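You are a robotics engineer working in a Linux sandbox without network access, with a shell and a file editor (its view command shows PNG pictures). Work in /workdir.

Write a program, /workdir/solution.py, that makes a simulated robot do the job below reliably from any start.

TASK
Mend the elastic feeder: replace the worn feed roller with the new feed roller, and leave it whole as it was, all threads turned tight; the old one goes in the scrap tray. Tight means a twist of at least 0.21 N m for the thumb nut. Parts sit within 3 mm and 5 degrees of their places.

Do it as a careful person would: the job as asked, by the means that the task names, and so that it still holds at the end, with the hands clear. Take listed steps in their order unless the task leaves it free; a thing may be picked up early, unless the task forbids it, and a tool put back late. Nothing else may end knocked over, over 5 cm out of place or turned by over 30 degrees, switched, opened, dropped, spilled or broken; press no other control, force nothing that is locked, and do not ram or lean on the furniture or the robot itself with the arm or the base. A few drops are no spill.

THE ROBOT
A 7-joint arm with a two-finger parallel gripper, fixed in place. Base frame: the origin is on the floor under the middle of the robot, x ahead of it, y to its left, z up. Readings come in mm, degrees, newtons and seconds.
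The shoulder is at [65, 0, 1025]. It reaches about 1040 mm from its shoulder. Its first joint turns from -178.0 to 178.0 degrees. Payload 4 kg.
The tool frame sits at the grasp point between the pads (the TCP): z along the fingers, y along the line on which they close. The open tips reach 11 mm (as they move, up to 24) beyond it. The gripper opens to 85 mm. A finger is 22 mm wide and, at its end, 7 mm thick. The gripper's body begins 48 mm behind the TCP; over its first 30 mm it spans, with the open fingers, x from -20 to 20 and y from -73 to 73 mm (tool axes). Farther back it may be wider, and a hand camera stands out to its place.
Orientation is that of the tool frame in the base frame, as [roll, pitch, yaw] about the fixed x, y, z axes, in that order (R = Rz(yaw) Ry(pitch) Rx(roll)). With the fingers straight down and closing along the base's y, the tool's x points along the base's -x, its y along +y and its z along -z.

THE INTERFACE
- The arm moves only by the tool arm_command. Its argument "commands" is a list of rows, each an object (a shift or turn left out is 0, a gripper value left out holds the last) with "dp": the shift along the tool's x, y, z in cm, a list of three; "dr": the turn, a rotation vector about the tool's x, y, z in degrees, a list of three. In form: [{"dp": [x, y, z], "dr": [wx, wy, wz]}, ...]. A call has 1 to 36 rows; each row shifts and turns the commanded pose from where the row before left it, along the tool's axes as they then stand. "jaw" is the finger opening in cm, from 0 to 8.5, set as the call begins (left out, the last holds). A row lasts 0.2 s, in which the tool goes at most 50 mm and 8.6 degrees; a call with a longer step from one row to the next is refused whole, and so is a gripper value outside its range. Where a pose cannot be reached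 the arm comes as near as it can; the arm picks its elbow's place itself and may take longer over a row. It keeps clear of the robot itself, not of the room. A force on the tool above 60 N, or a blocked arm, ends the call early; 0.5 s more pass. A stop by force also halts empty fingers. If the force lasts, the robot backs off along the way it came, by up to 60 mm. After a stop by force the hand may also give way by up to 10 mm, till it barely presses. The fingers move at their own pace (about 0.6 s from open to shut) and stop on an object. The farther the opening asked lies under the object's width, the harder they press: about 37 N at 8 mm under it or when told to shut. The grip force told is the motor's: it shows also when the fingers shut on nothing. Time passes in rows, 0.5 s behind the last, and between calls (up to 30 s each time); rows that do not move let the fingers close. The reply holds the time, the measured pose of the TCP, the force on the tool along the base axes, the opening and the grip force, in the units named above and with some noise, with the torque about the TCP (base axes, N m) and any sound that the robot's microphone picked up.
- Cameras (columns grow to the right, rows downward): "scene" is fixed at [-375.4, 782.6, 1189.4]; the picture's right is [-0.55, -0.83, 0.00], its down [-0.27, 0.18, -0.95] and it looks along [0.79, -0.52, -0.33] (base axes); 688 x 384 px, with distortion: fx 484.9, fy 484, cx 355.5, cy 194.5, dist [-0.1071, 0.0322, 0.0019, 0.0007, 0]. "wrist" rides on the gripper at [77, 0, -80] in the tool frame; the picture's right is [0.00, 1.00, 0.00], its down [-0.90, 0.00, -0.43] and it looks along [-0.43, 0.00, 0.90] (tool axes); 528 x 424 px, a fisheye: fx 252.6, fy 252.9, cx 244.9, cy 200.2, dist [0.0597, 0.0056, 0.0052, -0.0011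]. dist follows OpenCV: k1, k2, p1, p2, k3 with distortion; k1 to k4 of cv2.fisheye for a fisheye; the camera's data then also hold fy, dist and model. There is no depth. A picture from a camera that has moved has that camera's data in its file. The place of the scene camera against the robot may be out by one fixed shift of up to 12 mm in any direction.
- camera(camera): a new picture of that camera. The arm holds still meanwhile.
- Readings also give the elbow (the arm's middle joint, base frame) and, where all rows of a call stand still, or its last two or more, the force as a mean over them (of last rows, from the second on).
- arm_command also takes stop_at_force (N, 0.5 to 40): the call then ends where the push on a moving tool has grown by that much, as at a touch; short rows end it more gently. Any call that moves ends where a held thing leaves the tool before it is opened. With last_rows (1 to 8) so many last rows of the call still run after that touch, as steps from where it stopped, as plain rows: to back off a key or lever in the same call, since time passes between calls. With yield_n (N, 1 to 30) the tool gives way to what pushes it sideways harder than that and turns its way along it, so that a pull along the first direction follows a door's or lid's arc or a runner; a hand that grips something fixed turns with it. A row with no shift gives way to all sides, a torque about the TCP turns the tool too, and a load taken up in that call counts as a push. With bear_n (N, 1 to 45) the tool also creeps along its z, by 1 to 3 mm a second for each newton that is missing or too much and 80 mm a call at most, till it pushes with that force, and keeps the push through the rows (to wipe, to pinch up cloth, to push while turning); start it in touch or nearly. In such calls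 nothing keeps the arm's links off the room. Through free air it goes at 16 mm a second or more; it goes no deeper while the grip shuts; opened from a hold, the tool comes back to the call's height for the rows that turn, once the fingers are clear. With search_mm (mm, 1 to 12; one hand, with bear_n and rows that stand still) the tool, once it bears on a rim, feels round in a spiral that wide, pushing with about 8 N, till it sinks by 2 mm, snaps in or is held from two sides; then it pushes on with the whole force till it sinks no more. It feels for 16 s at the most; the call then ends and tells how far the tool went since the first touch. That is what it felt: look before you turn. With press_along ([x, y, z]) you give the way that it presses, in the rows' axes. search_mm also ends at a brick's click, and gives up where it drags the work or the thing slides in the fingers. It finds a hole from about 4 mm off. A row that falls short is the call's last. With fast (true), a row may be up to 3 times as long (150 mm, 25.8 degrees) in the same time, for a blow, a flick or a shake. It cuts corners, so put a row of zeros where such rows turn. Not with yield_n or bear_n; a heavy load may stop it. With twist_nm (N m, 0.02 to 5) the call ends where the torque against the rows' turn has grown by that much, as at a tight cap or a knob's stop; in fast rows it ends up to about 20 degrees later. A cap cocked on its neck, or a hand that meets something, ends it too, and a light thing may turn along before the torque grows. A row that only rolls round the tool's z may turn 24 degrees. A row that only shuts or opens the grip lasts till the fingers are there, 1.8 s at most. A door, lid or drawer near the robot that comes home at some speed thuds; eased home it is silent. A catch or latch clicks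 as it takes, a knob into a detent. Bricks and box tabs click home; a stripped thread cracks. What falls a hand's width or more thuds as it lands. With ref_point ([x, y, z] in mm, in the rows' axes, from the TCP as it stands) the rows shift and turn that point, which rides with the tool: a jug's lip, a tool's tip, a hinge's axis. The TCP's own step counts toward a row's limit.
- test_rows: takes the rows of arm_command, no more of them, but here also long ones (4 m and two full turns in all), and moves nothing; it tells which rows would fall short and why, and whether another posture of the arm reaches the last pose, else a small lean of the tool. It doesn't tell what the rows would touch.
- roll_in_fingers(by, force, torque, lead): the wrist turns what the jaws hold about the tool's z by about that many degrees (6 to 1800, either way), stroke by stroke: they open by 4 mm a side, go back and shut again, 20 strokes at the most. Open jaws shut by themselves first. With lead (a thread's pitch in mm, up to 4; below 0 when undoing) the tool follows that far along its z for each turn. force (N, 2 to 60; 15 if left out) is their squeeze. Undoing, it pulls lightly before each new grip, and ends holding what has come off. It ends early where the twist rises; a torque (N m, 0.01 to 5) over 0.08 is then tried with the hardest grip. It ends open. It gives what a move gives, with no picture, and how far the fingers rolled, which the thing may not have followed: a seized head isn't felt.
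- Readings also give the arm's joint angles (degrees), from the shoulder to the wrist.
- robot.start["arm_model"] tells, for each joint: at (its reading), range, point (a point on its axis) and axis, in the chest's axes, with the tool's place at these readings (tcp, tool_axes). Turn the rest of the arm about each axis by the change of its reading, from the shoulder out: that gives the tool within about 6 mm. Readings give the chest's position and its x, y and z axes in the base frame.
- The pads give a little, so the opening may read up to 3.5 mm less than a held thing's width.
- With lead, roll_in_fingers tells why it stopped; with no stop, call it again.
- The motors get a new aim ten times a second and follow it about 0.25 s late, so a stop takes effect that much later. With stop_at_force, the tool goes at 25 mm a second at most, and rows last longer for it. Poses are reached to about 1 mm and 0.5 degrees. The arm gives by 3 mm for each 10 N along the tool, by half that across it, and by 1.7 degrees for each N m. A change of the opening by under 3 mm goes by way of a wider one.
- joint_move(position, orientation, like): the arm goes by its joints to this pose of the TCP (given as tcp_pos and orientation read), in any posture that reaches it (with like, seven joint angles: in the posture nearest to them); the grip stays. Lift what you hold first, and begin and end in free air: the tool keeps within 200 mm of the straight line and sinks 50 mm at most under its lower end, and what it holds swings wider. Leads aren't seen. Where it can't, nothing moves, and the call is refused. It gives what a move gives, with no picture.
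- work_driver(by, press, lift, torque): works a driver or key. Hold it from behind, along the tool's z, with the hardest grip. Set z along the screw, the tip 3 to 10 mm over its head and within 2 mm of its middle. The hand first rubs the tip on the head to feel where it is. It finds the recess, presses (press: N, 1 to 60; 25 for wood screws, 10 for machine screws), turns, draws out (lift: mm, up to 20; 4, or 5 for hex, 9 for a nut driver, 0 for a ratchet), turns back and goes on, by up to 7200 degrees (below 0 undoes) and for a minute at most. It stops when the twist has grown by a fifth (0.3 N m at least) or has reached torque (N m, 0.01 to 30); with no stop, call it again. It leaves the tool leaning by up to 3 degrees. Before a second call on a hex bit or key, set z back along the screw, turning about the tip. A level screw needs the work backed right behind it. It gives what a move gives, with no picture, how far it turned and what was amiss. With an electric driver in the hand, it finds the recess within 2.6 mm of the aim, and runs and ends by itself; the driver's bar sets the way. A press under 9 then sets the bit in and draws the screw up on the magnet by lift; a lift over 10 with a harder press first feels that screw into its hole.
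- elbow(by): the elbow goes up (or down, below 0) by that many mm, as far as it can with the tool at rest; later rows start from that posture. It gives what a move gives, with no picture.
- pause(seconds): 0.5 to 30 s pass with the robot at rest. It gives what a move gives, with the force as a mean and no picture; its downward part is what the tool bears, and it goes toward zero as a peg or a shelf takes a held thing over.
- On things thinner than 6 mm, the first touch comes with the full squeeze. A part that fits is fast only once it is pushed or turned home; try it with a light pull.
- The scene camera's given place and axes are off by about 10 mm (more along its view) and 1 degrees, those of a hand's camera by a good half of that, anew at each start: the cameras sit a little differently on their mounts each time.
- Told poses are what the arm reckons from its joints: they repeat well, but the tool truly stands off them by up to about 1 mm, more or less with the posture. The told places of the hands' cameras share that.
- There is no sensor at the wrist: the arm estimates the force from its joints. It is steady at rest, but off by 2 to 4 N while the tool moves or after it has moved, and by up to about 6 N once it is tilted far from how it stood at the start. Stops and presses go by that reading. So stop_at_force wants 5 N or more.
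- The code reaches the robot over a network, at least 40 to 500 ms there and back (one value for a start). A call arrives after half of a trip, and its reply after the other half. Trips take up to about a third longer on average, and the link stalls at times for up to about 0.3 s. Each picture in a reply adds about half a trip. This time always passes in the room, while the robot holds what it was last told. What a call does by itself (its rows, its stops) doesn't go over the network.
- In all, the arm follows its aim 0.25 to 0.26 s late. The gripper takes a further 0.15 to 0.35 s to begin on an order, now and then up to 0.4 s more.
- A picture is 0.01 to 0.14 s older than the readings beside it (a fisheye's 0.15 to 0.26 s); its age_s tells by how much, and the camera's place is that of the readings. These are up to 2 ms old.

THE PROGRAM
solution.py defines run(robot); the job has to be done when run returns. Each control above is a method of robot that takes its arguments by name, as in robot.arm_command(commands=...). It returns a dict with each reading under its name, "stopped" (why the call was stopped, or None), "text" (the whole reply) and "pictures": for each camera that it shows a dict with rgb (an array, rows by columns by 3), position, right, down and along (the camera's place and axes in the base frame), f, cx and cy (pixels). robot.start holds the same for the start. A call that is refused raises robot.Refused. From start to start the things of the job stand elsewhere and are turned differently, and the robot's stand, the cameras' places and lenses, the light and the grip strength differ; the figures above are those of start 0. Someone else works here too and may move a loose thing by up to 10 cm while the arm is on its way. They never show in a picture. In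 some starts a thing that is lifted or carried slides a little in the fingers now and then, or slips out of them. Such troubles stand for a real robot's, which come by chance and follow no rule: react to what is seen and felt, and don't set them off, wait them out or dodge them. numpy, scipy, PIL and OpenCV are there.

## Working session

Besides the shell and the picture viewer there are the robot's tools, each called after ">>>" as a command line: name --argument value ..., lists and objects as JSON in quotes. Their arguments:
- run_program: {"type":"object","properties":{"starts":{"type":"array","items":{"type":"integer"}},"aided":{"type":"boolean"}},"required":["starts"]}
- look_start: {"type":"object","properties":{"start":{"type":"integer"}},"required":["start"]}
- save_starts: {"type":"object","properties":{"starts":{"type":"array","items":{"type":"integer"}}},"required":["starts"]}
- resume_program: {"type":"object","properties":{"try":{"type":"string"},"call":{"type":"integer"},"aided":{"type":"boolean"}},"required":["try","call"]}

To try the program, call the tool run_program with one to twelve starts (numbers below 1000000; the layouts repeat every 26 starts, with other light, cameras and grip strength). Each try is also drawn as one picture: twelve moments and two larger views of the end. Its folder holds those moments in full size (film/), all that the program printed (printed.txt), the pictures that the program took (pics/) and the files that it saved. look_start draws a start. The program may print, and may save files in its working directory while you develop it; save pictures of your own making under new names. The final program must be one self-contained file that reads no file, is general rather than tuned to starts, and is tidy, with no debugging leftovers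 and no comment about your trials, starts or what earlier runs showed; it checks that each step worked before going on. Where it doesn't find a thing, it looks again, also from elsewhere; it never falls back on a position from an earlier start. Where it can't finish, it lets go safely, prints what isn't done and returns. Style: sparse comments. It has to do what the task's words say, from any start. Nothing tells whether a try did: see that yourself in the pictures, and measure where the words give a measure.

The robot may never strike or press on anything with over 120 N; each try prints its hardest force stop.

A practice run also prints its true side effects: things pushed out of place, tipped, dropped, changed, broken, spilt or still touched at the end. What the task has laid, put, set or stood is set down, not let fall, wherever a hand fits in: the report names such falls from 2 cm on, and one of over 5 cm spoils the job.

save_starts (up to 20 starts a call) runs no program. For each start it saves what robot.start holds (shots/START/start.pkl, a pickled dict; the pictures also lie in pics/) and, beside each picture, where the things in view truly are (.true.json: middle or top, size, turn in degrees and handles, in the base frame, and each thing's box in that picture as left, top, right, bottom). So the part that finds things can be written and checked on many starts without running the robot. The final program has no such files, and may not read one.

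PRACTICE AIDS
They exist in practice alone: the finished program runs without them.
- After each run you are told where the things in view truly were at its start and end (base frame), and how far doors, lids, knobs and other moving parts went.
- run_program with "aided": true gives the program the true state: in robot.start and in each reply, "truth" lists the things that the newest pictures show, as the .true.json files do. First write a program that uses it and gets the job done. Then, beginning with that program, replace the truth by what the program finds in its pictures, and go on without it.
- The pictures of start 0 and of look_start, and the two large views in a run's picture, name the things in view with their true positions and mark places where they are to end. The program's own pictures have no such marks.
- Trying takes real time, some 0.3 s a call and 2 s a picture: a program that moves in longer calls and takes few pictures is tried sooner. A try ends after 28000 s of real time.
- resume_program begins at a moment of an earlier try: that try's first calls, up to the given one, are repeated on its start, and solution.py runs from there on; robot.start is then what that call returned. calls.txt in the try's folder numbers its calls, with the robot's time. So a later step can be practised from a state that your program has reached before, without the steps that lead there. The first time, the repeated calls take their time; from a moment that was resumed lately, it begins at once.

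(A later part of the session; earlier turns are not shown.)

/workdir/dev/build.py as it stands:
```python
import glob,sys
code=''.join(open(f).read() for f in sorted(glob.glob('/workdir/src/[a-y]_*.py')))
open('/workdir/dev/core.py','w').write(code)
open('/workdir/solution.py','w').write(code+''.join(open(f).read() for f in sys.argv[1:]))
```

```bash
cd /workdir && cat src/g_job.py
```

```text
# ---------------------------------------------------------------- the job

CLEAR = 118.0           # over the bench: the underside of what passes over the feeder
HIGH = 325.0            # over the bench: the tool, where the way is not known to be free
LEAD, STROKE = 1.25, 344.0
NUT_FREE = 8.0          # a nut rests this far above its seat before the thread takes
NUT_TORQUE = 0.35
DRAG = 20.0             # how far the feeder lags behind the aim when it is slid
ASKEW = 12.0            # the tilt reckoned for a part in a makeshift grip
TRIES = 10


class Job:
    def __init__(self, robot):
        self.robot, self.arm, self.feeder = robot, Arm(robot), Feeder()
        self.tray = Part('scrap tray', TRAY, rise=None)
        self.bench = self.held = self.grasp = self.across = None
        self.pulled, self.wary, self.mishaps = np.zeros(3), False, []

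    # -- moving about

    def work_yaw(self):
        return yaw_of(self.feeder.pose) + self.across

    def carry_level(self):
        hanging = self.held.kind.depth + 40 * bool(self.held.tilt) if self.held else finger_reach(0)
        return self.bench.level + CLEAR + hanging

    def rise(self, **options):
        way = self.carry_level() - self.arm.aim[2, 3]
        return way < 1 or self.arm.go(within_reach(raised(self.arm.aim, way)), **options)

    def travel(self, point, yaw, above=0.0, **options):
        """To carrying height over the point; high over everything where the way is not known to be free."""
        arm = self.arm
        self.rise()
        target, here = hand(np.r_[point[:2], self.carry_level() + above], yaw), arm.aim
        if gap(here[:3, 3], point) > 15 or abs(wrap(yaw - yaw_of(here))) > 10:
            level = max(here[2, 3], target[2, 3])
            load = [(x + self.grasp[0, 3], *rest) for x, *rest in part_discs(self.held.kind, 115)] if self.held else []
            if not self.bench.passable(arm.way(target, 40), load):
                level = max(level, self.bench.level + HIGH)
            for end in (here, target):
                if level > end[2, 3] + 10:
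                    arm.move(hand(np.r_[end[:2, 3], level], yaw_of(end)), rest=0)
            if not self.bench.passable([target], []):
                options['stop_at_force'] = 15
        arm.move(target, **options)

    def loose(self, *without):
        """The things that are known to lie about."""
        return [part for part in (*self.feeder.parts, self.tray)
                if part.rise is None and part.place is not None and part not in without]

    def obstacles(self, without=None):
        return [extent(BASE, self.feeder.pose), (self.feeder.pose, 95, 26, 101),
                *(extent(part.kind, part.place, 12 * (part in (self.tray, self.feeder.new))) for part in self.loose(without))]

    def tools_at(self, kind):
        """Where the tool was at the mishaps of this kind in the present step."""
        return [tool for error, tool in self.mishaps if isinstance(error, kind)]

    def hand_yaws(self, part):
        """Yaws for the hand at the part, first those with room and near that at which it was put down."""
        place = self.feeder.place_of(part)
        any_way = part.kind not in (TOP_PLATE, BEARING_PLATE) and not 15 < part.tilt < 165
        if part.rise is not None:
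            return [self.work_yaw()]
        outward = azimuth(place[:3, 3])
        yaw = outward + wrap(self.work_yaw() - outward, 15) if part.hand_yaw is None else part.hand_yaw
        turns = np.arange(-180, 180, 15)
        if not any_way:
            yaw, turns = yaw + wrap(yaw_of(place) - yaw, 180), np.array([0, 180])
        in_tray = part is self.tray or self.is_scrapped(part)
        lift = max(place[2, 3] - self.bench.level, 0)
        room = self.bench.room([(*thing, top - lift) for *thing, top in self.obstacles(part)])
        discs = [disc for disc in hand_discs(part.kind.width) if disc[3] > 40 or not in_tray]
        return sorted((yaw + turn for turn in turns if abs(wrap(yaw + turn - outward)) < 160),
                      key=lambda to: self.bench.crowding(room, place[None, :3, 3], to, discs)[0] + 2 * abs(to - yaw))

    # -- looking

    def in_hand(self):
        return [(self.arm.tool @ self.grasp, self.held.kind.solids)] if self.held else []

    def see_grasp(self, view):
        """Measures how the part sits in the fingers, where it may have slid or tipped."""
        kind = self.held.kind
        usual = view.tool @ pose(UP * kind.depth) @ DOWN
        firsts = [usual, *matches(view, [(kind, np.eye(4))], usual, 12, [-5, 0, 5] if kind is GEAR else [0], count=2)]
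        firsts = [usual @ pose(apply(inv(usual), first[:3, 3]), (0, tip, 0))
                  for first in firsts for tip in ([0] if kind.round else [-5, 0, 5])]
        (place, quality), *other = (best_of(refine([view], shape, usual, IN_FINGERS, first) for first in firsts)
                                    for shape in ([kind, kind.inverted()] if kind.hub else [kind]))
        if best_of(other)[1] > max(0.85 * quality, 0.33):
            self.held.tilt = 180.0
            raise Mishap('it is upside down')
        if quality > 0.33:
            top = pose(UP * kind.height)
            offset = inv(usual @ top) @ place @ top
            if tilt_of(offset) < 1.5:
                offset = upright(offset[:3, 3], yaw_of(offset))
            self.grasp = inv(view.tool) @ usual @ top @ offset @ inv(top)

    def look(self):
        view = self.arm.look()
        if self.held and not self.held.tilt:
            self.see_grasp(view)
        return view

    def vantages(self, point, yaw, **options):
        for aside, above in ((0, 0), (0, 80), (-95, 40), (95, 40)):
            over = self.bench.open_near(point + heading(yaw + 90) * aside, yaw)
            self.travel(over, within_wrist(over, yaw, 165), above, **options)
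            yield self.look()

    def track(self, view):
        feeder, bodies = self.feeder, self.in_hand()
        at, quality = feeder.fit(view, feeder.pose, bodies)
        if quality < 0.55 or gap(at[:3, 3], feeder.pose[:3, 3]) > 2.5:
            yaws = yaw_of(feeder.pose) + np.arange(-48, 49, 3)
            at, quality = best_of([(at, quality), feeder.search(view, feeder.pose[:3, 3], 135, yaws, bodies)])
        if quality > 0.44:
            feeder.pose = at
        return quality > 0.44

    def watch_feeder(self, along=0.0, aside=0.0):
        """Brings the hand over a point of the feeder and measures its pose anew."""
        for _ in range(4):
            before = self.feeder.pose
            point = apply(before, np.array([along, aside, 0]))
            if any(self.track(view) for view in self.vantages(point, self.work_yaw())):
                if gap(apply(self.feeder.pose, np.array([along, aside, 0])), point) < 10:
                    return
            elif not any(self.track(view) for view in survey(self.arm, azimuth(point) + np.array([-28, 0, 28]))):
                break
        raise Failed('the feeder is lost from sight')

    def may_lie(self, part, place):
        """Whether this pose is over the bench and not that of another part."""
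        top = apply(place, UP * part.kind.height)
        others = [apply(self.feeder.place_of(other), UP * other.kind.height) - top for other in self.feeder.parts
                  if other is not part and other.kind.round == part.kind.round and (other.place is not None or other.seated)]
        return (self.bench.inset(top) > -25 and apply(place, part.kind.corners)[:, 2].min() > self.bench.level - 7
                and not any(norm(other[:2]) < 12 and abs(other[2]) < 7 for other in others))

    def bodies(self, part):
        return self.feeder.bodies(self.feeder.pose, part.seat) + self.in_hand()

    def recognise(self, view, part):
        """The part's pose, if the view shows it about where it is expected."""
        expected, bodies = self.feeder.place_of(part), self.bodies(part)
        place, quality = best_of(sightings(view, part.kind, expected, 14, 6, bodies) if part.rise is None
                                 else [refine([view], part.kind, expected, ON_SHAFT, bodies=bodies)])
        return place if quality > 0.42 else None

    def examine(self, part, views, point):
        """The pose, tipped any way, in which the views together show the part near the point, or None."""
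        kind, feeder, bodies, found = part.kind, self.feeder, self.bodies(part), []
        planes = [(pose(np.r_[point[:2], self.bench.level + z]), 160, 90) for z in (0, 14, 28)]
        if gap(point, feeder.pose[:3, 3]) < 200:
            planes += [(raised(feeder.pose, z), 100, 90) for z in range(42, 103, 12)]
            planes += [] if kind.round else [(ramp, 40, 9) for ramp in feeder.ramps()]
        for plane, span, swing in planes:
            firsts = [place for view in views if view.faces(plane)
                      for place, quality in sightings(view, kind, plane, span, swing, bodies) if quality > 0.15]
            fits = [refine(views, kind, first, TIPPED, bodies=bodies) for first in firsts]
            found += [fit for fit in fits if self.may_lie(part, fit[0])]
            if best_of(found)[1] > 0.6:
                break
        return next(chain(ranked(found, 0.45), self.seek_tumbled(part, views, point, 160, 0.46)), None)

    def seek(self, part, views):
        """The places on the bench at which the part shows in these wide views, the likeliest first."""
        kind, bodies = part.kind, self.bodies(part)
        places = [place for view in views
                  for place, quality in sightings(view, kind, pose(np.r_[view.camera[:2, 3], self.bench.level]), 500, 90, bodies, 5)
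                  if quality > 0.3 and self.may_lie(part, place)
                  and all(gap(place[:3, 3], other.place[:3, 3]) > 25 for other in self.loose(part) if other.kind.round)]
        yield from ranked([(place, sum(refine([view], kind, place, FLAT, bodies=bodies)[1] ** 2 for view in views))
                           for place in places], 0.25)

    def seek_tumbled(self, part, views, point, span, least):
        """The poses near the point in which a round part that does not lie flat may be, the likeliest first."""
        kind, bodies, found = part.kind, self.bodies(part), []
        half = UP * kind.width / 2
        for shelf in self.feeder.shelves() if kind.round else []:
            middles = patches(views, kind, np.r_[point[:2], self.bench.level + shelf] + half, span, bodies, 8)
            found += [tumbled(views, kind, middle, bodies) for middle in middles
                      if self.bench.inset(middle) > -25 and shelf == max(self.feeder.shelves(middle))]
        yield from ranked([(place, quality) for place, quality in found if self.may_lie(part, place)
                           and all(gap(place[:3, 3], tool[:3, 3]) > 30 for tool in self.tools_at(Missed))], least)

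    def find_near(self, part):
        """Brings the hand over the part and measures where it is, if that is near where it is thought to be."""
        feeder = self.feeder
        options = {} if self.held else {'jaw': (min(part.kind.width, 52) + 14) / 10}
        for _ in range(4):
            point, views = feeder.place_of(part)[:3, 3], []
            for view in self.vantages(point, self.hand_yaws(part)[0], **options):
                views.append(view)
                if gap(point, feeder.pose[:3, 3]) < 120:
                    self.track(view)
                place = None if part.tilt or (self.wary and part.rise is None) else self.recognise(view, part)
                if place is not None:
                    break
            else:
                place = self.examine(part, views, point)
            if place is None:
                return False
            feeder.record(part, place)
            if gap(part.place[:3, 3], point) < (12 if len(views) == 1 else 100 if part.tilt else 45):
                return True
        return False

    def locate(self, part):
        if self.find_near(part):
            return
        point = self.feeder.place_of(part)[:3, 3]
        for turns in ((-28, 0, 28), (-55, -15, 15, 55)):
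            views = list(survey(self.arm, azimuth(point) + np.array(turns)))
            if any(self.track(view) for view in views) and part.rise is not None and self.find_near(part):
                return
            for guesses in (self.seek(part, views), self.seek_tumbled(part, views, point, 500, 0.35)):
                for guess in islice(guesses, 2):
                    self.feeder.record(part, guess)
                    if self.find_near(part):
                        return
        raise Failed(f'the {part.name} is not to be found')

    # -- picking up and putting down

    def reach_down(self, tool):
        if not self.arm.go(tool, step=5, stop_at_force=10) and self.arm.tool[2, 3] > tool[2, 3] + 3:
            raise Blocked('something is in the way of the hand')

    def is_blocked(self, tool):
        return any(gap(tool[:3, 3], old[:3, 3]) < 12 and abs(wrap(yaw_of(tool) - yaw_of(old), 180)) < 20
                   and abs(tilt_of(tool) - tilt_of(old)) < 10 for old in self.tools_at(Blocked))

    def round_holds(self, part, depth):
        """Upright grips, and slanted ones for a part that lies beside something tall."""
        kind, point, yaws = part.kind, self.feeder.place_of(part)[:3, 3], self.hand_yaws(part)
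        holds = [(hand(point + UP * depth, yaw), pose(UP * depth) @ DOWN) for yaw in yaws]
        if part.rise is not None or part.tilt:
            return holds
        crowding = partial(self.bench.crowding, self.bench.room(self.obstacles(part)), point[None], discs=SLANTED_HAND)
        grasp = DOWN @ pose(-UP * finger_reach(kind.width)) @ pose(turn=(0, -SLANT, 0)) @ pose(-UP * (kind.bite + 4))
        slanted = [(within_reach(upright(point, yaw) @ inv(grasp)), grasp) for yaw in sorted(yaws, key=crowding)[:4]]
        tall = any(gap(old[:3, 3], point) < 12 and old[2, 3] > point[2] + 70 for old in self.tools_at(Blocked))
        return slanted + holds if tall else holds + slanted

    def plate_holds(self, plate, depth):
        """Grips across a loose plate, from its middle to its ends."""
        kind, place, yaw = plate.kind, plate.place, self.hand_yaws(plate)[0]
        offsets = (80, 60, 40, 20) if self.tools_at(Blocked) else (20, 40, 60, 80)
        for along in (0, *np.ravel([(-offset, offset) for offset in offsets])):
            sides = apply(place, np.array([(along, side * kind.width / 2, kind.height / 2) for side in (-1, 1)]))
            point = np.r_[sides.mean(0)[:2], max(sides[:, 2].min() - kind.height / 2, self.bench.level)]
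            yield hand(point + UP * depth, yaw), pose(((place[:3, 3] - point) @ heading(yaw), 0, depth)) @ DOWN

    def holds(self, part):
        """Ways to grip the part, as the tool's pose and the part's pose in the tool; the best first, those blocked last."""
        kind = part.kind
        depth = min(kind.depth, kind.height / 2 - 3 + finger_reach(kind.width)) if part.tilt else kind.depth
        holds = self.round_holds if kind.round or part.rise is not None else self.plate_holds
< truncated lines 269-347 >
...grasp, part.rise, part.place = part, grasp, None, place
        if leaning:
            arm.go(high, step=15)
        if not (self.rise(step=5, stop_at_force=14) if on_feeder else self.rise(step=15)):
            raise Mishap('it does not come off')

    def tool_for(self, point, yaw):
        """The tool's pose that stands the held part on the point, turned to yaw."""
        return hand(point, yaw) @ DOWN @ inv(self.grasp)

    def lower(self, tool, force=5):
        """Straight down till something is touched; gives the height left to the tool pose given."""
        self.arm.go(raised(self.arm.aim, tool[2, 3] - 4 - self.arm.aim[2, 3]), step=2.5, stop_at_force=force)
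        return self.arm.tool[2, 3] - tool[2, 3]

    def open_round(self, width):
        self.held = self.arm.holding = None
        self.arm.go(raised(self.arm.aim, 0.5), wait=4, jaw=(width + 14) / 10)

    def release(self, width):
        self.open_round(width)
        self.rise()

    def set_down(self, point, yaw):
        """Lowers the held part onto the point, as last seen in the fingers; False where something is in the way."""
        arm, part = self.arm, self.held
        tool = self.tool_for(point, yaw + yaw_of(DOWN @ self.grasp))
        slack = part.kind.length / 2 * abs(np.sin(np.radians(part.tilt)))
        if tilt_of(tool) > 1 or gap(tool[:3, 3], arm.aim[:3, 3]) > 6:
            arm.move(hand(np.r_[tool[:2, 3], arm.aim[2, 3]], yaw), rest=0)
        if not arm.go(raised(tool, 10 + slack), step=5, stop_at_force=9) or self.lower(tool) > 7 + slack:
            self.rise()
            return False
        place = arm.tool @ self.grasp
        part.place, part.hand_yaw = upright(np.r_[place[:2, 3], point[2]], yaw_of(place)), yaw
        return True

    def quarter_turn(self, part, on_edge):
        """Takes a new grip on the part between the fingers and tips it over about the line on which they close."""
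        arm, kind = self.arm, part.kind
        before, after = (kind.width / 2, kind.height / 2)[::1 if on_edge else -1]
        hold = DOWN @ pose((4 if on_edge else -4, 0, 4 - finger_reach(kind.width)))

        def tool(height, lean):
            return upright(part.place[:3, 3] + UP * height, part.hand_yaw) @ pose(turn=(0, lean, 0)) @ hold

        def lean(height, to):
            start = -np.degrees(np.arcsin(arm.aim[2, 0]))
            for angle in np.linspace(start, to, int(abs(to - start) / 25) + 2)[1:]:
                arm.lift_elbow()
                arm.move(tool(height, angle), stop_at_force=20)

        self.open_round(kind.width)
        arm.go(raised(arm.aim, 5))
        lean(before + 6, LEANS[0])
        self.reach_down(tool(before + 0.5, LEANS[0]))
        arm.grip(kind.width)
        arm.go(tool(kind.width / 2 + 12, LEANS[0]), step=10)
        lean(kind.width / 2 + 12, LEANS[1])
        self.lower(tool(after, LEANS[1]))

    def topple(self, plate):
        """Lets go of a plate that stands on its long edge and tips it over with a finger."""
        self.open_round(plate.kind.width)
        self.arm.go(raised(self.arm.aim, self.bench.level + 38 + finger_reach(self.arm.width) - self.arm.aim[2, 3]), step=10)
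        self.arm.go(self.arm.aim @ pose((0, 48, 0)), step=5, stop_at_force=10)

    def parking_spot(self, part, leans=()):
        near, yaw, things = self.feeder.pose, self.work_yaw(), self.obstacles(part)
        for plate in (self.feeder.top, self.feeder.bearing):
            if plate.seated and part.kind.round and not leans:
                kept = self.bench.spot(plate.kind, things, near, yaw)
                things += [extent(plate.kind, kept), (kept, 14, 48, 8)]
        return self.bench.spot(part.kind, things, near, yaw, leans)

    def park(self, part):
        """Lays the held part on the bench, flat and the right way up."""
        turns = round(part.tilt / 90) if part.kind.round else 0
        for _ in range(3):
            spot = self.parking_spot(part, LEANS if turns else ())
            self.travel(spot[:3, 3], yaw_of(spot))
            self.look()
            if self.set_down(spot[:3, 3], yaw_of(spot)):
                part.tilt = 0.0
                for left in range(turns, 0, -1):
                    self.quarter_turn(part, left == 1)
                if not part.kind.round and self.arm.width < 30:
                    self.topple(part)
                return self.release(part.kind.width)
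            self.bench.mark(extent(part.kind, spot, 15), False)
        raise Mishap('there is no free place for it')

    def is_parked(self, part):
        return part.rise is None and not part.tilt and part.place[2, 3] < self.bench.level + 6

    def scrap(self, part):
        self.locate(self.tray)
        point, yaw = self.tray.place[:3, 3] + UP * 4, self.hand_yaws(self.tray)[0]
        self.travel(point, yaw)
        if not self.set_down(point, yaw):
            raise Mishap('it does not go down into the tray')
        self.release(part.kind.width)

    def is_scrapped(self, part):
        inner = np.array([TRAY.length, TRAY.width]) / 2 - 15
        return part.rise is None and (np.abs(apply(inv(self.tray.place), part.place[:3, 3])[:2]) < inner).all()

    def detour(self, aside):
        """The cost of carrying a part to this side of the feeder, which is high near the bench's edge."""
        point = apply(self.feeder.pose, np.array([0, aside, 0]))
        return gap(point, self.arm.aim[:3, 3]) + 10 * max(70 - self.bench.inset(point), 0)

    def insert(self, part):
        arm, feeder, kind = self.arm, self.feeder, part.kind
        rest = NUT_FREE if kind is NUT else 0.0
        for _ in range(3):
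            if kind.round:
                self.watch_feeder(part.seat[0, 3])
            else:
                self.watch_feeder(0, min((-115, 115), key=self.detour))
                self.travel(feeder.pose[:3, 3], self.work_yaw())
                self.look()
            seat, yaw = feeder.pose @ part.seat, self.work_yaw() + yaw_of(DOWN @ self.grasp)
            tool = self.tool_for(seat[:3, 3] + UP * rest, yaw + (wrap(yaw_of(seat) - yaw, kind.pitch) if kind.pitch else 0))
            arm.move(raised(tool, CLEAR - 6 - part.seat[2, 3] - rest))
            left = self.lower(tool)
            for _ in range(2):
                if left > 4.5:
                    arm.feel_down()
                    left = arm.tool[2, 3] - tool[2, 3]
                    left = self.lower(tool) if left > 4.5 else left
            if left <= 4.5:
                part.rise = rest
                self.release(kind.width)
                return
            self.rise(step=5, stop_at_force=14)
        raise Mishap('it does not go on')

    # -- the nuts

    def reach_nut(self, nut, wrist):
        """Open fingers round the nut, with the last joint at this angle."""
        point = self.feeder.place_of(nut)[:3, 3]
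        self.travel(point, self.work_yaw())
        self.arm.roll(self.arm.wrist - wrist)
        self.arm.move(hand(np.r_[point[:2], self.arm.aim[2, 3]], yaw_of(self.arm.aim)), rest=0)
        self.reach_down(hand(point + UP * NUT.depth, yaw_of(self.arm.aim)))

    def unscrew(self, nut):
        """Ends holding the nut, just above its post."""
        arm, rise = self.arm, nut.rise
        self.reach_nut(nut, -STROKE / 2)
        for stroke in range(11):
            arm.roll(-STROKE, -LEAD * STROKE / 360, jaw=2.6 if stroke else 2.0)
            rise += LEAD * STROKE / 360
            nut.rise = min(rise, NUT_FREE)
            if rise > NUT_FREE:
                here = arm.aim
                arm.grip(NUT.width)
                if arm.go(raised(here, 12), step=2, stop_at_force=6):
                    return
                arm.go(here)
                arm.holding = None
            arm.roll(STROKE, jaw=3.8)
        raise Mishap('it does not come off its thread')

    def screw(self, nut):
        """Runs the nut down in long strokes and tightens it; tells whether the twist was reached."""
        arm = self.arm
        nut.rise = NUT_FREE if nut.rise > NUT_FREE - 2 else nut.rise
        self.reach_nut(nut, STROKE / 2)
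        for _ in range(int(nut.rise * 360 / STROKE / LEAD)):
            arm.roll(STROKE, LEAD * STROKE / 360, jaw=2.6, twist_nm=0.35)
            stopped = arm.stopped
            arm.roll(arm.wrist - STROKE / 2, jaw=3.8)
            if stopped:
                break
        tight = any(arm.tighten(NUT_TORQUE, LEAD) for _ in range(4))
        nut.rise = 0.0
        self.release(NUT.width)
        return tight

    # -- the feeder as a whole

    def slide_feeder(self, shift):
        arm, feeder = self.arm, self.feeder
        along, tips, width = (BESIDE_WHEEL, 52, 52) if feeder.bearing.seated else (20.5, 30, 40)
        self.watch_feeder(along)
        tool = hand(apply(feeder.pose, np.array([along, 0, tips + finger_reach(width)])), self.work_yaw())
        self.travel(tool[:3, 3], self.work_yaw(), jaw=(width + 14) / 10)
        self.reach_down(tool)
        arm.grip(width)
        before = feeder.pose
        arm.go(pose(shift * (1 + DRAG / norm(shift))) @ tool, step=4, rest=2, stop_at_force=40)
        moved = pose((arm.tool - tool)[:3, 3] * (1, 1, 0))
        feeder.pose = moved @ before
        arm.go(moved @ tool, step=4)
        self.release(width)
        self.watch_feeder(along)
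        self.pulled += (feeder.pose - before)[:3, 3]

    def bring_near(self):
        """Slides the feeder closer where a nut is too far off for the fingers to stand straight over it."""
        posts = [(self.feeder.pose @ nut.seat)[:3, 3] for nut in self.feeder.nuts]
        if max(gap(post, SHOULDER) for post in posts) > REACH:
            shifts = ground_grid((0, 0), 140, 4).reshape(-1, 3)
            far = np.max([norm((post + shifts - SHOULDER)[:, :2], axis=1) for post in posts], 0)
            crowding = self.bench.crowding(self.bench.room(self.obstacles()[2:]), self.feeder.pose[:3, 3] + shifts,
                                           yaw_of(self.feeder.pose), part_discs(BASE))
            self.slide_feeder(shifts[np.argmin(norm(shifts, axis=1) + 0.1 * crowding + 1e6 * (far > REACH - 8))])

    # -- the steps

    def recover(self):
        """Ends with the hand empty, at carrying height."""
        arm, part = self.arm, self.held
        if part and arm.holding is None:
            part.place = upright(np.r_[arm.tool[:2, 3], self.bench.level], yaw_of(arm.tool))
            part.tilt, part.fell = 0.0, True
        elif part and self.rise(step=5, stop_at_force=20):
            return self.park(part)
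        elif part:
            self.lower(raised(arm.aim, self.bench.level + part.kind.depth - arm.aim[2, 3]))
        self.release(min(max(arm.width, part.kind.width if part else 0), 66))

    def repeat(self, name, step):
        """Tries a step, which tells whether it finds the work done, till it does."""
        mishap, self.wary, self.mishaps = None, False, []
        for _ in range(TRIES):
            try:
                if mishap:
                    self.recover()
                    mishap = None
                if step():
                    return
            except Mishap as error:
                mishap, self.wary = error, True
                self.mishaps.append((error, self.arm.tool))
                print(f'{name}: {mishap}; trying again')
        raise Failed(f'the {name} cannot be brought to its place')

    def transfer(self, part, put, done):
        def step():
            self.bring_near()
            self.locate(part)
            fell, part.fell = part.fell, False
            if done(part) and (put == self.park or not fell):
                return True
            hold = self.gain_hold(part)
            if hold:
                self.pick(part, hold)
                (self.park if part.tilt else put)(part)

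        self.repeat(part.name, step)

    def fasten(self, nut):
        tight = False

        def step():
            nonlocal tight
            if tight:
                self.locate(nut)
                if nut.seated:
                    return True
                tight = False
                if nut.rise is not None:
                    self.pick(nut, self.holds(nut)[0])
                    self.insert(nut)
            self.transfer(nut, self.insert, lambda part: part.rise is not None and part.rise < NUT_FREE + 3.5)
            tight = self.screw(nut)

        self.repeat(nut.name, step)

    def put_back(self):
        if norm(self.pulled) < 12:
            return True
        self.slide_feeder(-self.pulled)

    def prepare(self):
        arm, feeder = self.arm, self.feeder
        arm.jaws(0)
        middle = mat_azimuth(self.robot.start['pictures']['scene'])
        wide = find_feeder(arm, feeder, middle)
        close = calibrate(arm, feeder)
        for view in wide:
            view.camera = view.tool @ arm.mount
        self.across, self.bench = along_feeder(feeder), Bench(feeder.pose[:3, 3], wide + close)
        self.bench.mark(extent(BASE, feeder.pose, 10), True)
        for part in (self.tray, feeder.new):
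            for turns in ((), (-15, 15), (-55, 55)):
                wide += survey(arm, middle + np.array(turns)) if turns else []
                part.place = next(self.seek(part, wide), None)
                if part.place is not None:
                    break
            else:
                raise Failed(f'the {part.name} is not to be found')
            self.bench.mark(extent(part.kind, part.place, 10), True)

    def steps(self):
        feeder = self.feeder
        steps = [('find the feeder, the new roller and the tray', self.prepare)]
        steps += [(f'take off the {part.name}', partial(self.transfer, part, self.park, self.is_parked))
                  for part in feeder.stack]
        steps += [('put the worn roller in the tray', partial(self.transfer, feeder.worn, self.scrap, self.is_scrapped))]
        for part in (feeder.new, *reversed(feeder.stack)):
            fit = partial(self.transfer, part, self.insert, lambda part: part.seated)
            steps += [(f'fit the {part.name}', partial(self.fasten, part) if part.kind is NUT else fit)]
        return steps + [('put the feeder back in its place', partial(self.repeat, 'feeder', self.put_back))]

    def withdraw(self):
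        arm = self.arm
        if self.bench is not None and (self.held or arm.aim[2, 3] < self.carry_level() - 5):
            self.recover()
        arm.go(hand(np.r_[arm.aim[:2, 3], max(arm.aim[2, 3], SHOULDER[2] - 60)], yaw_of(arm.aim)), jaw=8.5)


def run(robot):
    job = Job(robot)
    steps = job.steps()
    try:
        while steps:
            steps[0][1]()
            steps.pop(0)
    except (Failed, Mishap, robot.Refused) as error:
        print(f'Stopped: {error}. Not done:', '; '.join(name for name, _ in steps))
    try:
        job.withdraw()
    except (Failed, Mishap, robot.Refused) as error:
        print(f'The hand could not be drawn back: {error}')
    if not steps:
        print('The feeder is mended.')
```

```bash
cd /workdir && sed -n 262,352p src/g_job.py; cat dev/harness.py
```

```text
            yield hand(point + UP * depth, yaw), pose(((place[:3, 3] - point) @ heading(yaw), 0, depth)) @ DOWN

    def holds(self, part):
        """Ways to grip the part, as the tool's pose and the part's pose in the tool; the best first, those blocked last."""
        kind = part.kind
        depth = min(kind.depth, kind.height / 2 - 3 + finger_reach(kind.width)) if part.tilt else kind.depth
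        holds = self.round_holds if kind.round or part.rise is not None else self.plate_holds
        return sorted(holds(part, depth), key=lambda hold: self.is_blocked(hold[0]))

    def roomy_hold(self, part, without=None):
        """The best grip, not yet found blocked, that has room for the fingers."""
        bodies = self.feeder.bodies(self.feeder.pose) + [(other.place, other.kind.solids) for other in self.loose(part, without)]
        return next((hold for hold in self.holds(part)
                     if not self.is_blocked(hold[0]) and admits(bodies, hold[0], part.kind.width + 14)), None)

    def gain_hold(self, part):
        """A grip for the part; None after a move that makes room for one."""
        hold = self.holds(part)[0] if part.rise is not None else self.roomy_hold(part)
        if hold is None:
            if not part.kind.round and gap(part.place[:3, 3], self.feeder.pose[:3, 3]) < 140:
                return self.shove(part)
            for other in self.loose(part, self.tray):
                if not (other.tilt or self.is_scrapped(other)) and self.roomy_hold(part, other) and self.roomy_hold(other):
                    self.locate(other)
                    self.pick(other, self.roomy_hold(other) or self.holds(other)[0])
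                    return self.park(other)
            hold = self.holds(part)[0]
        if part.tilt > ASKEW and abs(hold[1][0, 3]) > 30 and hold[0][2, 3] < self.bench.level + 45:
            return self.drag(part, hold[0])
        return hold

    def shove(self, plate):
        """Pushes a plate that lies against the feeder along it, with shut fingers, till one end stands out."""
        arm, frame, options = self.arm, self.feeder.pose, []
        crowding = partial(self.bench.crowding, self.bench.room(self.obstacles(plate)[2:]))
        for u, v, _ in apply(inv(frame) @ plate.place, np.array([(-95, 0, 4), (95, 0, 4)])):
            least, tips = (45, 18) if abs(v) < 58 else (70, 2)
            side, v = np.sign(u), np.copysign(max(abs(v), least), v)
            start, end, out = (apply(frame, np.array([x, v, tips + finger_reach(0)])) for x in (u + side * 28, side * 55, -side * 135))
            yaw, shoved = within_wrist(start, yaw_of(frame) + np.copysign(90, v), 165), plate.place[:3, 3] + 0.7 * (end - start)
            cost = (crowding(start[None], yaw, hand_discs(0)) + crowding(out[None], yaw_of(plate.place), hand_discs(plate.kind.width))
                    + 100 * max(80 - self.bench.inset(shoved), 0) ** 2 + 1e6 * self.is_blocked(hand(start, yaw))
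                    + 10 * max(gap(start, SHOULDER) - REACH, gap(out, SHOULDER) - REACH, 0) + abs(u))
            options.append(((start, end, yaw), -cost[0]))
        (start, end, yaw), self.wary = best_of(options)[0], True
        self.travel(start, yaw, jaw=0)
        self.reach_down(hand(start, yaw))
        arm.go(hand(end, yaw), step=5, stop_at_force=15)
        plate.place = pose((arm.aim[:3, 3] - start) * 0.7) @ plate.place
        arm.go(pose((start - end) * 0.2) @ arm.aim)
        self.rise()

    def drag(self, plate, tool):
        """Takes a plate that leans on the feeder by its end and draws it clear, so that it lies flat."""
        arm, kind, middle, across = self.arm, plate.kind, plate.place[:3, 3], tool[:3, 1]
        shifts = ground_grid((0, 0), 100, 10).reshape(-1, 3)
        shifts = shifts[shifts @ across * (across @ (middle - self.feeder.pose[:3, 3])) >= 0]
        crowding = self.bench.crowding(self.bench.room(self.obstacles(plate)), middle + shifts, yaw_of(tool),
                                       hand_discs(kind.width) + part_discs(kind))
        brink = np.maximum(70 - self.bench.inset(middle + shifts), 0)
        shift = shifts[np.argmin(norm(shifts, axis=1) + 0.02 * crowding + brink ** 2)]
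        self.travel(tool[:3, 3], yaw_of(tool), jaw=(kind.width + 14) / 10)
        self.reach_down(tool)
        arm.jaws(kind.width * np.cos(np.radians(plate.tilt)) - 2)
        arm.go(hand(tool[:3, 3] + shift + UP, yaw_of(tool)), step=5, stop_at_force=14)
        plate.place, self.wary = pose((arm.aim - tool)[:3, 3]) @ plate.place, True
        self.release(kind.width)

    def pick(self, part, hold):
        arm, kind, place, (tool, grasp) = self.arm, part.kind, self.feeder.place_of(part), hold
        on_feeder, leaning = len(self.feeder.shelves(place[:3, 3])) > 1, tilt_of(grasp) > 1
        by_its_end = not kind.round and abs(grasp[0, 3]) > 10
        high = within_reach(raised(tool, self.bench.level + HIGH - tool[2, 3]))
        if part.rise is not None and kind is NUT:
            self.unscrew(part)
        else:
            self.travel(tool[:3, 3], yaw_of(tool), leaning * (high[2, 3] - self.carry_level()), jaw=(kind.width + 14) / 10)
            if leaning:
                arm.move(high)
            self.reach_down(tool)
            if by_its_end or leaning:
                part.tilt = max(part.tilt, ASKEW)
            elif not (kind.round or on_feeder or self.wary) and self.recognise(arm.look(), part) is None:
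                raise Mishap('it has been moved')
            arm.grip(kind.width, 4 if part.tilt and not kind.round else None)
        self.held, self.grasp, part.rise, part.place = part, grasp, None, place
        if leaning:
            arm.go(high, step=15)
        if not (self.rise(step=5, stop_at_force=14) if on_feeder else self.rise(step=15)):
            raise Mishap('it does not come off')



# ======== development harness
import pickle as _pk, sys as _sys, time as _time, traceback as _tb, os as _os
_D = open('dbg.txt', 'w'); _L = open('calls.pkl', 'wb'); _T0 = _time.time()
np.set_printoptions(precision=1, suppress=True, linewidth=250)
def dbg(*a): print(*a, file=_D, flush=True)
class Spy:
    def __init__(s, robot, replay=None):
        s.robot, s.Refused, s.n, s.truth, s.old, s.t = robot, robot.Refused, 0, None, [], 0
        s.start = robot.start
        if replay:
            with open(replay[0], 'rb') as f: s.old = [_pk.load(f) for _ in range(replay[1] + 1)]
            s.start = s.old.pop(0)['reply']
        _pk.dump(dict(name='start', reply=s.start), _L)
    def __getattr__(s, name):
        def call(**kw):
            s.n += 1
            who = [f.name for f in _tb.extract_stack()[:-1] if f.name[0] not in '<_' and f.name not in ('run', 'go', 'w', 'repeat', 'step', 'transfer', 'call')][-3:]
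            if s.old:
                e = s.old.pop(0); r = e['reply']
                if e['name'] != name: dbg('REPLAY MISMATCH', e['name'], name)
            else: r = getattr(s.robot, name)(**kw)
            if name == 'camera': s.truth = r.get('truth')
            J = globals().get('JOB')
            st = dict(tool=J.arm.tool, mount=J.arm.mount, width=J.arm.width, feeder=J.feeder.pose, parts=[(p.rise, p.place) for p in J.feeder.parts], held=J.held and J.feeder.parts.index(J.held), grasp=J.grasp) if J and name == 'camera' else None
            _pk.dump(dict(name=name, kw=kw, reply=r, who=who, state=st), _L); _L.flush()
            if name == 'camera': dbg('%3d' % s.n, 'pic', '/'.join(who))
            else:
                o = ' '.join('%s=%s' % (k, len(v) if k == 'commands' else np.round(v, 2)) for k, v in kw.items() if k not in ('like', 'orientation', 'position', 'press_along'))
                x = {k: v for k, v in r.items() if k not in ('stopped', 'text', 'time', 'tcp_pos', 'orientation', 'wrist_force', 'ft_torque', 'gripper_width', 'grip_force', 'joint angles', 'elbow', 'chest position', 'chest axes', 'truth', 'pictures', 'mean force') and 'joints allow' not in k and 'stopped' not in k}
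                dbg('%3d' % s.n, '%.0f' % r['time'], '/'.join(who), o.replace('commands', 'n').replace('stop_at_force', 'sf'), r['tcp_pos'], r['orientation'], 'F', r['wrist_force'], 'w', r['gripper_width'], 'j7 %.0f' % r['joint angles'][6], (r['stopped'] or '')[:120], x or '', 'OOR' if 'out of reach' in r['text'] else '')
            return r
        return call
_best_of = best_of; LASTQ = [0]
def best_of(found):
    r = _best_of(found)
    if r[0] is not None: LASTQ[1:] = LASTQ[:1]; LASTQ[0] = r[1]
    return r
def _truth(name, place):
    name = name.replace('new ', '')
    l = [t for t in SPY.truth or [] if t['name'] == name and 'centre' in t]
    if not l: return ''
    t = min(l, key=lambda t: norm(np.array(t['centre']) - place[:3, 3]))
    return 'true %s err %s yaw %s/%.1f tilt %s' % (t['centre'], place[:3, 3] + place[:3, 2] * t['size'][2] / 2 - t['centre'] if t['tilt'] < 2 else '-', t['yaw'], yaw_of(place), t['tilt'])
def _wrap(owner, name, after):
    f = getattr(owner, name) if owner else globals()[name]
    def w(*a, **k):
        t = _time.time(); r = f(*a, **k); s = after(r, *a)
        if s is not None: dbg('     #', name, s, '(%.0fs)' % (_time.time() - t) if _time.time() - t > 3 else '')
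        return r
    setattr(owner, name, w) if owner else globals().__setitem__(name, w)
_wrap(Job, 'recognise', lambda r, j, v, p: '%s q%.2f %s' % (p.name, LASTQ[0], 'NONE' if r is None else '%s %s' % (r[:3, 3], _truth(p.name, r))))
_ranked = ranked
def ranked(found, least):
    out = []
    for p, q in sorted(found, key=lambda s: -s[1]):
        if all(norm(p[:3, 3] - o[:3, 3]) > 6 for o, _ in out): out.append((p, q))
    dbg('     # ranked', least, ['%s %.0f q%.2f' % (p[:3, 3].round(), tilt_of(p), q) for p, q in out[:2]])
    return _ranked(found, least)
_wrap(Job, 'find_near', lambda r, j, p: '%s %s rise %s tilt %.0f %s' % (r, p.name, p.rise, p.tilt, _truth(p.name, j.feeder.place_of(p))) if not r or p.tilt or p.fell or j.wary else None)
_wrap(Job, 'see_grasp', lambda r, j, v: '%s q%.2f off %s rot %s %s' % (j.held.name, LASTQ[1], j.grasp[:3, 3] - UP * j.held.kind.depth, turn_of(DOWN @ j.grasp), _truth(j.held.name, v.tool @ j.grasp)))
_wrap(Job, 'track', lambda r, j, v: '%s q%.2f %s %.1f %s' % (r, j.feeder.fit(v, j.feeder.pose, j.in_hand())[1], j.feeder.pose[:3, 3], yaw_of(j.feeder.pose), _truth('elastic feeder base', j.feeder.pose)))
_wrap(Job, 'gain_hold', lambda r, j, p: 'MADE ROOM' if r is None else 'along %.0f' % r[1][0, 3] if abs(r[1][0, 3]) > 5 else None)
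_wrap(Job, 'lower', lambda r, j, t: 'left %.1f' % r)
_wrap(Bench, 'passable', lambda r, *a: None if r else 'NO')
_wrap(Bench, 'spot', lambda r, b, k, *a: '%s %.0f cost %.0f' % (r[:3, 3], yaw_of(r), -LASTQ[0]))
_wrap(None, 'fit_mount', lambda r, a, f, *x: 'q%.2f mount %s feeder %s %.1f %s' % (r, a.mount[:3, 3], f.pose[:3, 3], yaw_of(f.pose), _truth('elastic feeder base', f.pose)))
_wrap(None, 'sight_feeder', lambda r, *a: 'q%.2f %s' % (r[1], None if r[0] is None else r[0][:3, 3]))
_wrap(None, 'mat_azimuth', lambda r, *a: '%.0f' % r)
_init = Job.__init__
def _job_init(s, robot):
    global JOB
    _init(s, robot); JOB = s
Job.__init__ = _job_init
_steps = Job.steps
def _job_steps(s):
    def logged(name, f):
        def w():
            dbg('=====', name, 'real %.0f' % (_time.time() - _T0)); f()
            if f == s.prepare: _pk.dump((s.bench.level, s.bench.grid[0, 0], s.bench.free, s.bench.inside, s.feeder.pose, s.feeder.new.place, s.tray.place), open('bench.pkl', 'wb'))
        return w
    return [(n, logged(n, f)) for n, f in EDIT(s, _steps(s))]
Job.steps = _job_steps
_print = print
def print(*a, **k):
    _print(*a, **k)
    if 'file' not in k: _print('!!!!!', *a, file=_D, flush=True)
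_run = run
REPLAY = None
def EDIT(job, steps): return steps
def run(robot):
    global SPY
    SPY = Spy(robot, REPLAY)
    try: _run(SPY)
    except Exception: dbg(_tb.format_exc()); raise
def rebuild(run, L=None):
    """The bench of that run as the present code maps it."""
    level, _, free, inside, pose0, new, tray = _pk.load(open('/workdir/runs/%s/bench.pkl' % run, 'rb'))
    views = []
    with open('/workdir/runs/%s/calls.pkl' % run, 'rb') as f:
        while True:
            e = _pk.load(f)
            if e['name'] != 'camera': continue
            if 'vantages' in e['who']: mount = e['state']['mount']; break
            if 'calibrate' != e['who'][-2]: views.append(e)
    views = [View(e['reply']['pictures']['wrist'], e['state']['tool'] @ mount, e['state']['tool'], e['state']['width']) for e in views]
    b = Bench(pose0[:3, 3], views)
    for k, p in ((BASE, pose0), (TRAY, tray), (NEW_ROLLER, new)): b.mark(extent(k, p, 10), True)
    return b, tray
def restore(robot, run, call):
    """A Job as it stood at that camera call of that run."""
    global SPY, JOB
    with open('/workdir/runs/%s/calls.pkl' % run, 'rb') as f:
        for _ in range(call + 1): e = _pk.load(f)
    st = e['state']; SPY = Spy(robot); job = Job(SPY); job.arm.mount = st['mount']; job.feeder.pose = st['feeder']
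    for p, (r, pl) in zip(job.feeder.parts, st['parts']): p.rise, p.place = r, pl
    job.bench, job.tray.place = rebuild(run)
    job.across = along_feeder(job.feeder)
    return job
def next_case(name, cases):
    p = '/workdir/dev/case_%s.txt' % name
    n = int(open(p).read()) if _os.path.exists(p) else 0
    open(p, 'w').write(str(n + 1)); dbg("# CASE", n)
    return cases[n]
def T(job, name):
    return ['%s v/z %s tilt %s yaw %.0f' % (t['name'], apply(inv(job.feeder.pose), np.array(t['centre'])).round(), t['tilt'], wrap(t['yaw'] - yaw_of(job.feeder.pose), 180)) for t in SPY.truth or [] if t['name'] == name]
```

>>> resume_program --try "035_start80" --call 121 --aided true

```text
start 80: the program ran to its end; ended at 1255 s after 456 calls; force stops 0; side effects: none; picture: runs/048_start80/film.png
truly, at the start (base frame, mm): elastic feeder base middle [429.0, -402.0, 754.0], turned 151.0 degrees; feed roller middle [97.0, -411.0, 719.0], turned 179.0 degrees; pinch roller middle [412.0, -392.0, 735.0], turned 151.0 degrees; bearing plate middle [429.0, -402.0, 758.0], turned 151.0 degrees; gear middle [447.0, -412.0, 768.0], turned 151.0 degrees; gear middle [412.0, -392.0, 768.0], turned 158.0 degrees; top plate middle [429.0, -402.0, 781.0], turned 151.0 degrees; hand wheel middle [447.0, -412.0, 794.0], turned 151.0 degrees; thumb nut middle [497.0, -440.0, 792.0], turned 151.0 degrees; thumb nut middle [361.0, -364.0, 792.0], turned 151.0 degrees; worn feed roller middle [447.0, -412.0, 735.0], turned 151.0 degrees; scrap top [215.0, -455.0, 708.0], turned 100.0 degrees
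truly, at the end (base frame, mm): elastic feeder base middle [429.0, -402.0, 754.0], turned 151.0 degrees; feed roller middle [97.0, -411.0, 719.0], turned 179.0 degrees; pinch roller middle [411.0, -392.0, 735.0], turned 151.0 degrees; bearing plate middle [429.0, -402.0, 758.0], turned 151.0 degrees; gear middle [447.0, -412.0, 768.0], turned -133.0 degrees; gear middle [411.0, -392.0, 768.0], turned 159.0 degrees; top plate middle [369.0, -496.0, 708.0], turned 136.0 degrees; hand wheel middle [180.0, -347.0, 713.0], turned 106.0 degrees; thumb nut middle [259.0, -337.0, 711.0], turned 102.0 degrees; thumb nut middle [489.0, -301.0, 711.0], turned 165.0 degrees; worn feed roller middle [447.0, -412.0, 735.0], turned 151.0 degrees; scrap top [215.0, -455.0, 708.0], turned 100.0 degrees; iron plug middle [690.0, -420.0, 725.0], turned 0.0 degrees; scrap tray middle [215.0, -455.0, 720.0], turned 100.0 degrees; poly mailer middle [430.0, -748.0, 734.0], its own corners [[223.0, -872.0, 733.0], [623.0, -891.0, 735.0], [637.0, -624.0, 733.0], [237.0, -605.0, 733.0]], 100% lying open; banded mailer bundle middle [430.0, -750.0, 718.0], turned -4.0 degrees
gear: test; trying again
gear: test; trying again
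gear: test; trying again
gear: test; trying again
gear: test; trying again
gear: test; trying again
gear: test; trying again
gear: test; trying again
```

```bash
cd /workdir && cat dev/story.sh; grep -E "DROP|END|MADE|ranked|!!!" runs/048_start80/dbg.txt | cut -c1-220; python dev/build.py dev/harness.py dev/x_multi.py; echo 3 > dev/case_multi.txt
```

```text
#!/usr/bin/env python3
# story.sh RUN [from] [to]: the notable lines of a run, short
import sys,re,glob
L=open(glob.glob('/workdir/runs/%s*/dbg.txt'%sys.argv[1])[0]).read().split('\n'); a=int(sys.argv[2]) if len(sys.argv)>2 else 0; b=int(sys.argv[3]) if len(sys.argv)>3 else 99999
out='';n='';prev=''
for l in L:
    m=re.match(r' *(\d+) ',l)
    if m and not l.startswith('     #'): n=m.group(1)
    if n and not a<=int(n)<=b: continue
    s=None
    if 'DROP' in l: s='\n'+l.strip(' #')
    elif '# END' in l: s=re.sub(r"[a-z ]+ v/z","",l[2:])
    elif l.startswith('!!!!!') and 'test' not in l: s='!!%s %s'%(n,l[6:].replace('; trying again','')[:90])
    elif '# ranked' in l: s='q'+'/'.join(re.findall(r'q0(\.\d+)',l))
    elif '# find_near' in l:
        m=re.search(r'find_near (\w+) (.*) rise (\S+) tilt (\d+) ?(?:true (\[.*?\]) err (\S+|\[.*?\]) yaw \S+ tilt (\d+))?',l)
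        s='%s@%s r%s t%s/%s%s'%('found' if m.group(1)=='True' else 'NOTFOUND',n,m.group(3)[:4].replace('None','-'),m.group(4),m.group(7),'' if not m.group(6) or m.group(6)=='-' or max(abs(float(x)) for x in m.group(6)[1:-1].split())<2.5 else ' err'+m.group(6))
    elif '# gain_hold' in l: s=l.strip(' #')[10:]
    elif re.search(r'shove n=\d\d',l): s='shove'+(' STOP' if 'stopped' in l else '')
    elif 'topple n=' in l: s='topple'
    elif 'quarter_turn/grip' in l: s='quarter'
    elif 'pick/grip' in l: s='grip%.0f'%float(re.search(r' w ([\d.]+)',l).group(1))
    elif 'feel_down' in l: s='feel'
    elif 'survey/look' in l and int(n)>30: s='survey'
    elif 'Error' in l or 'Traceback' in l: s=l
    if s and s!=prev: out+=s+'; '; prev=s
print(out)
# DROP (-30, -38, 0)
!!!!! gear: test; trying again
     # ranked 0.45 ['[ 491. -353.  713.] 24 q0.84', '[ 446. -324.  703.] 5 q0.24']
     # ranked 0.45 ['[ 541. -347.  705.] 1 q0.89', '[ 546. -339.  705.] 4 q0.23']
     # gain_hold MADE ROOM (41s)
     # ranked 0.45 ['[ 491. -352.  713.] 21 q0.83', '[ 497. -286.  709.] 18 q0.22']
     # ranked 0.45 ['[ 329. -534.  705.] 1 q0.85', '[ 387. -624.  704.] 16 q0.27']
# END ['gear v/z [-19.   1.  63.] tilt 180 yaw 89', 'gear v/z [22.  0. 63.] tilt 0 yaw 8']
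# DROP (0, 62, 0)
!!!!! gear: test; trying again
     # ranked 0.45 ['[ 398. -461.  714.] 14 q0.73', '[ 344. -534.  703.] 1 q0.09']
     # ranked 0.45 ['[ 325. -534.  705.] 1 q0.84', '[ 256. -613.  704.] 9 q0.33']
# END ['gear v/z [-19.   1.  63.] tilt 180 yaw -0', 'gear v/z [21.  0. 63.] tilt 0 yaw 8']
# DROP (-85, 10, 0)
!!!!! gear: test; trying again
     # ranked 0.45 ['[ 533. -569.  705.] 1 q0.91', '[ 653. -442.  707.] 3 q0.18']
     # ranked 0.45 ['[ 533. -569.  706.] 2 q0.83', '[ 586. -634.  702.] 3 q0.28']
# END ['gear v/z [-20.   1.  63.] tilt 180 yaw -76', 'gear v/z [21.  0. 63.] tilt 0 yaw 8']
# DROP (-110, 0, 0)
!!!!! gear: test; trying again
     # ranked 0.45 ['[ 559. -473.  704.] 1 q0.86', '[ 687. -437.  703.] 4 q0.25']
# END ['gear v/z [-20.   1.  63.] tilt 0 yaw 60', 'gear v/z [22.  0. 63.] tilt 0 yaw 8']
# DROP (-20, -14, 0)
!!!!! gear: test; trying again
     # ranked 0.45 ['[ 476. -354.  712.] 12 q0.44', '[ 498. -435.  752.] 4 q0.36']
     # ranked 0.46 ['[ 443. -366.  736.] 84 q0.43', '[ 474. -358.  716.] 42 q0.43']
     # ranked 0.25 ['[ 479. -352.  704.] 0 q0.87', '[ 424. -620.  704.] 0 q0.58']
     # ranked 0.45 ['[ 477. -352.  713.] 4 q0.61', '[ 451. -341.  704.] 2 q0.24']
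# END ['gear v/z [-19.   1.  63.] tilt 180 yaw 27', 'gear v/z [21.  1. 63.] tilt 0 yaw 8']
# DROP (-20, 30, 0)
!!!!! gear: test; trying again
     # ranked 0.45 ['[ 415. -468.  715.] 31 q0.84', '[ 447. -333.  703.] 1 q0.32']
     # ranked 0.45 ['[ 327. -535.  704.] 0 q0.85', '[ 263. -608.  706.] 19 q0.37']
# END ['gear v/z [-20.   1.  63.] tilt 0 yaw 76', 'gear v/z [22.  0. 63.] tilt 0 yaw 8']
# DROP (-20, -25, 0)
!!!!! gear: test; trying again
     # ranked 0.45 ['[ 461. -383.  728.] 9 q0.38', '[ 463. -382.  721.] 7 q0.37']
     # ranked 0.46 ['[ 461. -380.  745.] 90 q0.64', '[ 395. -261.  719.] 88 q0.50']
     # ranked 0.45 ['[ 606. -311.  703.] 0 q0.86', '[ 696. -443.  701.] 5 q0.28']
# END ['gear v/z [-20.   1.  63.] tilt 0 yaw -30', 'gear v/z [21.  0. 63.] tilt 0 yaw 8']
# DROP (-20, 8, 0)
!!!!! gear: test; trying again
     # ranked 0.45 ['[ 401. -483.  711.] 19 q0.85', '[ 448. -331.  701.] 3 q0.22']
     # ranked 0.45 ['[ 332. -530.  704.] 0 q0.85', '[ 387. -624.  703.] 15 q0.27']
# END ['gear v/z [-20.   1.  63.] tilt 0 yaw 76', 'gear v/z [21.  0. 63.] tilt 0 yaw 8']
```

>>> resume_program --try "035_start89" --call 163 --aided true

```text
start 89: the program crashed; ended at 711 s after 143 calls; force stops 0; side effects: none; picture: runs/049_start89/film.png
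truly, at the start (base frame, mm): elastic feeder base middle [667.0, 13.0, 754.0], turned -151.0 degrees; feed roller middle [489.0, -70.0, 719.0], turned -42.0 degrees; pinch roller middle [649.0, 3.0, 735.0], turned -151.0 degrees; bearing plate middle [667.0, 13.0, 758.0], turned -151.0 degrees; top plate middle [667.0, 13.0, 781.0], turned -151.0 degrees; hand wheel middle [685.0, 23.0, 794.0], turned -151.0 degrees; thumb nut middle [735.0, 51.0, 792.0], turned -151.0 degrees; thumb nut middle [599.0, -25.0, 792.0], turned -151.0 degrees; worn feed roller middle [685.0, 23.0, 735.0], turned -151.0 degrees; scrap top [539.0, -192.0, 708.0], turned 152.0 degrees
truly, at the end (base frame, mm): elastic feeder base middle [667.0, 13.0, 754.0], turned -151.0 degrees; feed roller middle [489.0, -70.0, 719.0], turned -42.0 degrees; pinch roller middle [649.0, 3.0, 735.0], turned -151.0 degrees; bearing plate middle [717.0, -98.0, 708.0], turned -165.0 degrees; gear middle [497.0, -287.0, 710.0], turned -136.0 degrees; gear middle [526.0, -337.0, 710.0], turned 157.0 degrees; top plate middle [692.0, 166.0, 708.0], turned -136.0 degrees; hand wheel middle [572.0, 68.0, 713.0], turned -60.0 degrees; thumb nut middle [503.0, 2.0, 711.0], turned -155.0 degrees; thumb nut middle [432.0, -237.0, 711.0], turned -108.0 degrees; worn feed roller middle [684.0, 23.0, 735.0], turned -74.0 degrees; scrap top [539.0, -192.0, 708.0], turned 152.0 degrees; iron plug middle [856.0, 191.0, 725.0], turned 45.0 degrees; scrap tray middle [539.0, -192.0, 720.0], turned 152.0 degrees; poly mailer middle [904.0, -225.0, 734.0], its own corners [[845.0, -459.0, 733.0], [1141.0, -190.0, 735.0], [962.0, 9.0, 733.0], [666.0, -260.0, 733.0]], 100% lying open; banded mailer bundle middle [905.0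, -226.0, 718.0], turned 41.0 degrees
worn feed roller: test; trying again
worn feed roller: test; trying again
worn feed roller: it slipped from the fingers; trying again
Traceback (most recent call last):
  File "solution.py", line 1873, in run
    job.pick(part, job.holds(part)[0]); p = apply(f.pose, np.array([u, v, 0.]))
    ~~~~~~~~^^^^^^^^^^^^^^^^^^^^^^^^^^
  File "solution.py", line 1400, in pick
    if not (self.rise(step=5, stop_at_force=14) if on_feeder else self.rise(step=15)):
            ~~~~~~~~~^^^^^^^^^^^^^^^^^^^^^^^^^^
  File "solution.py", line 1083, in rise
    return way < 1 or self.arm.go(within_reach(raised(self.arm.aim, way)), **options)
                      ~~~~~~~~~~~^^^^^^^^^^^^^^^^^^^^^^^^^^^^^^^^^^^^^^^^^^^^^^^^^^^^
  File "solution.py", line 864, in go
    if self.note(self.robot.arm_command(commands=rows[first:first + 36], **options)):
       ~~~~~~~~~^^^^^^^^^^^^^^^^^^^^^^^^^^^^^^^^^^^^^^^^^^^^^^^^^^^^^^^^^^^^^^^^^^^^
  File "solution.py", line 838, in note
    raise Mishap('it slipped from the fingers')
<run_path>.Mishap: it slipped from the fingers
```

```bash
cd /workdir && dev/story.sh 049 | cut -c1-600
```

```text
DROP (-20.5, -6, 0); grip39; q.36/.33; q.64/.23; found@19 r- t60/117; grip39; quarter; q.80/.24; found@60 r- t0/180; grip39; found@78 r0.0 t0/None; END []; 
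DROP (20, 5, 0); grip39; q.73/.37; q.69/.26; found@107 r- t0/180; grip40; !!112 worn feed roller: it slipped from the fingers; q.74/.30; found@124 r- t0/180; grip39; feel; found@139 r0.0 t0/180; END [' [-20.   1.  31.] tilt 180 yaw 76']; 
DROP (0, 20, 0); grip39; 
```

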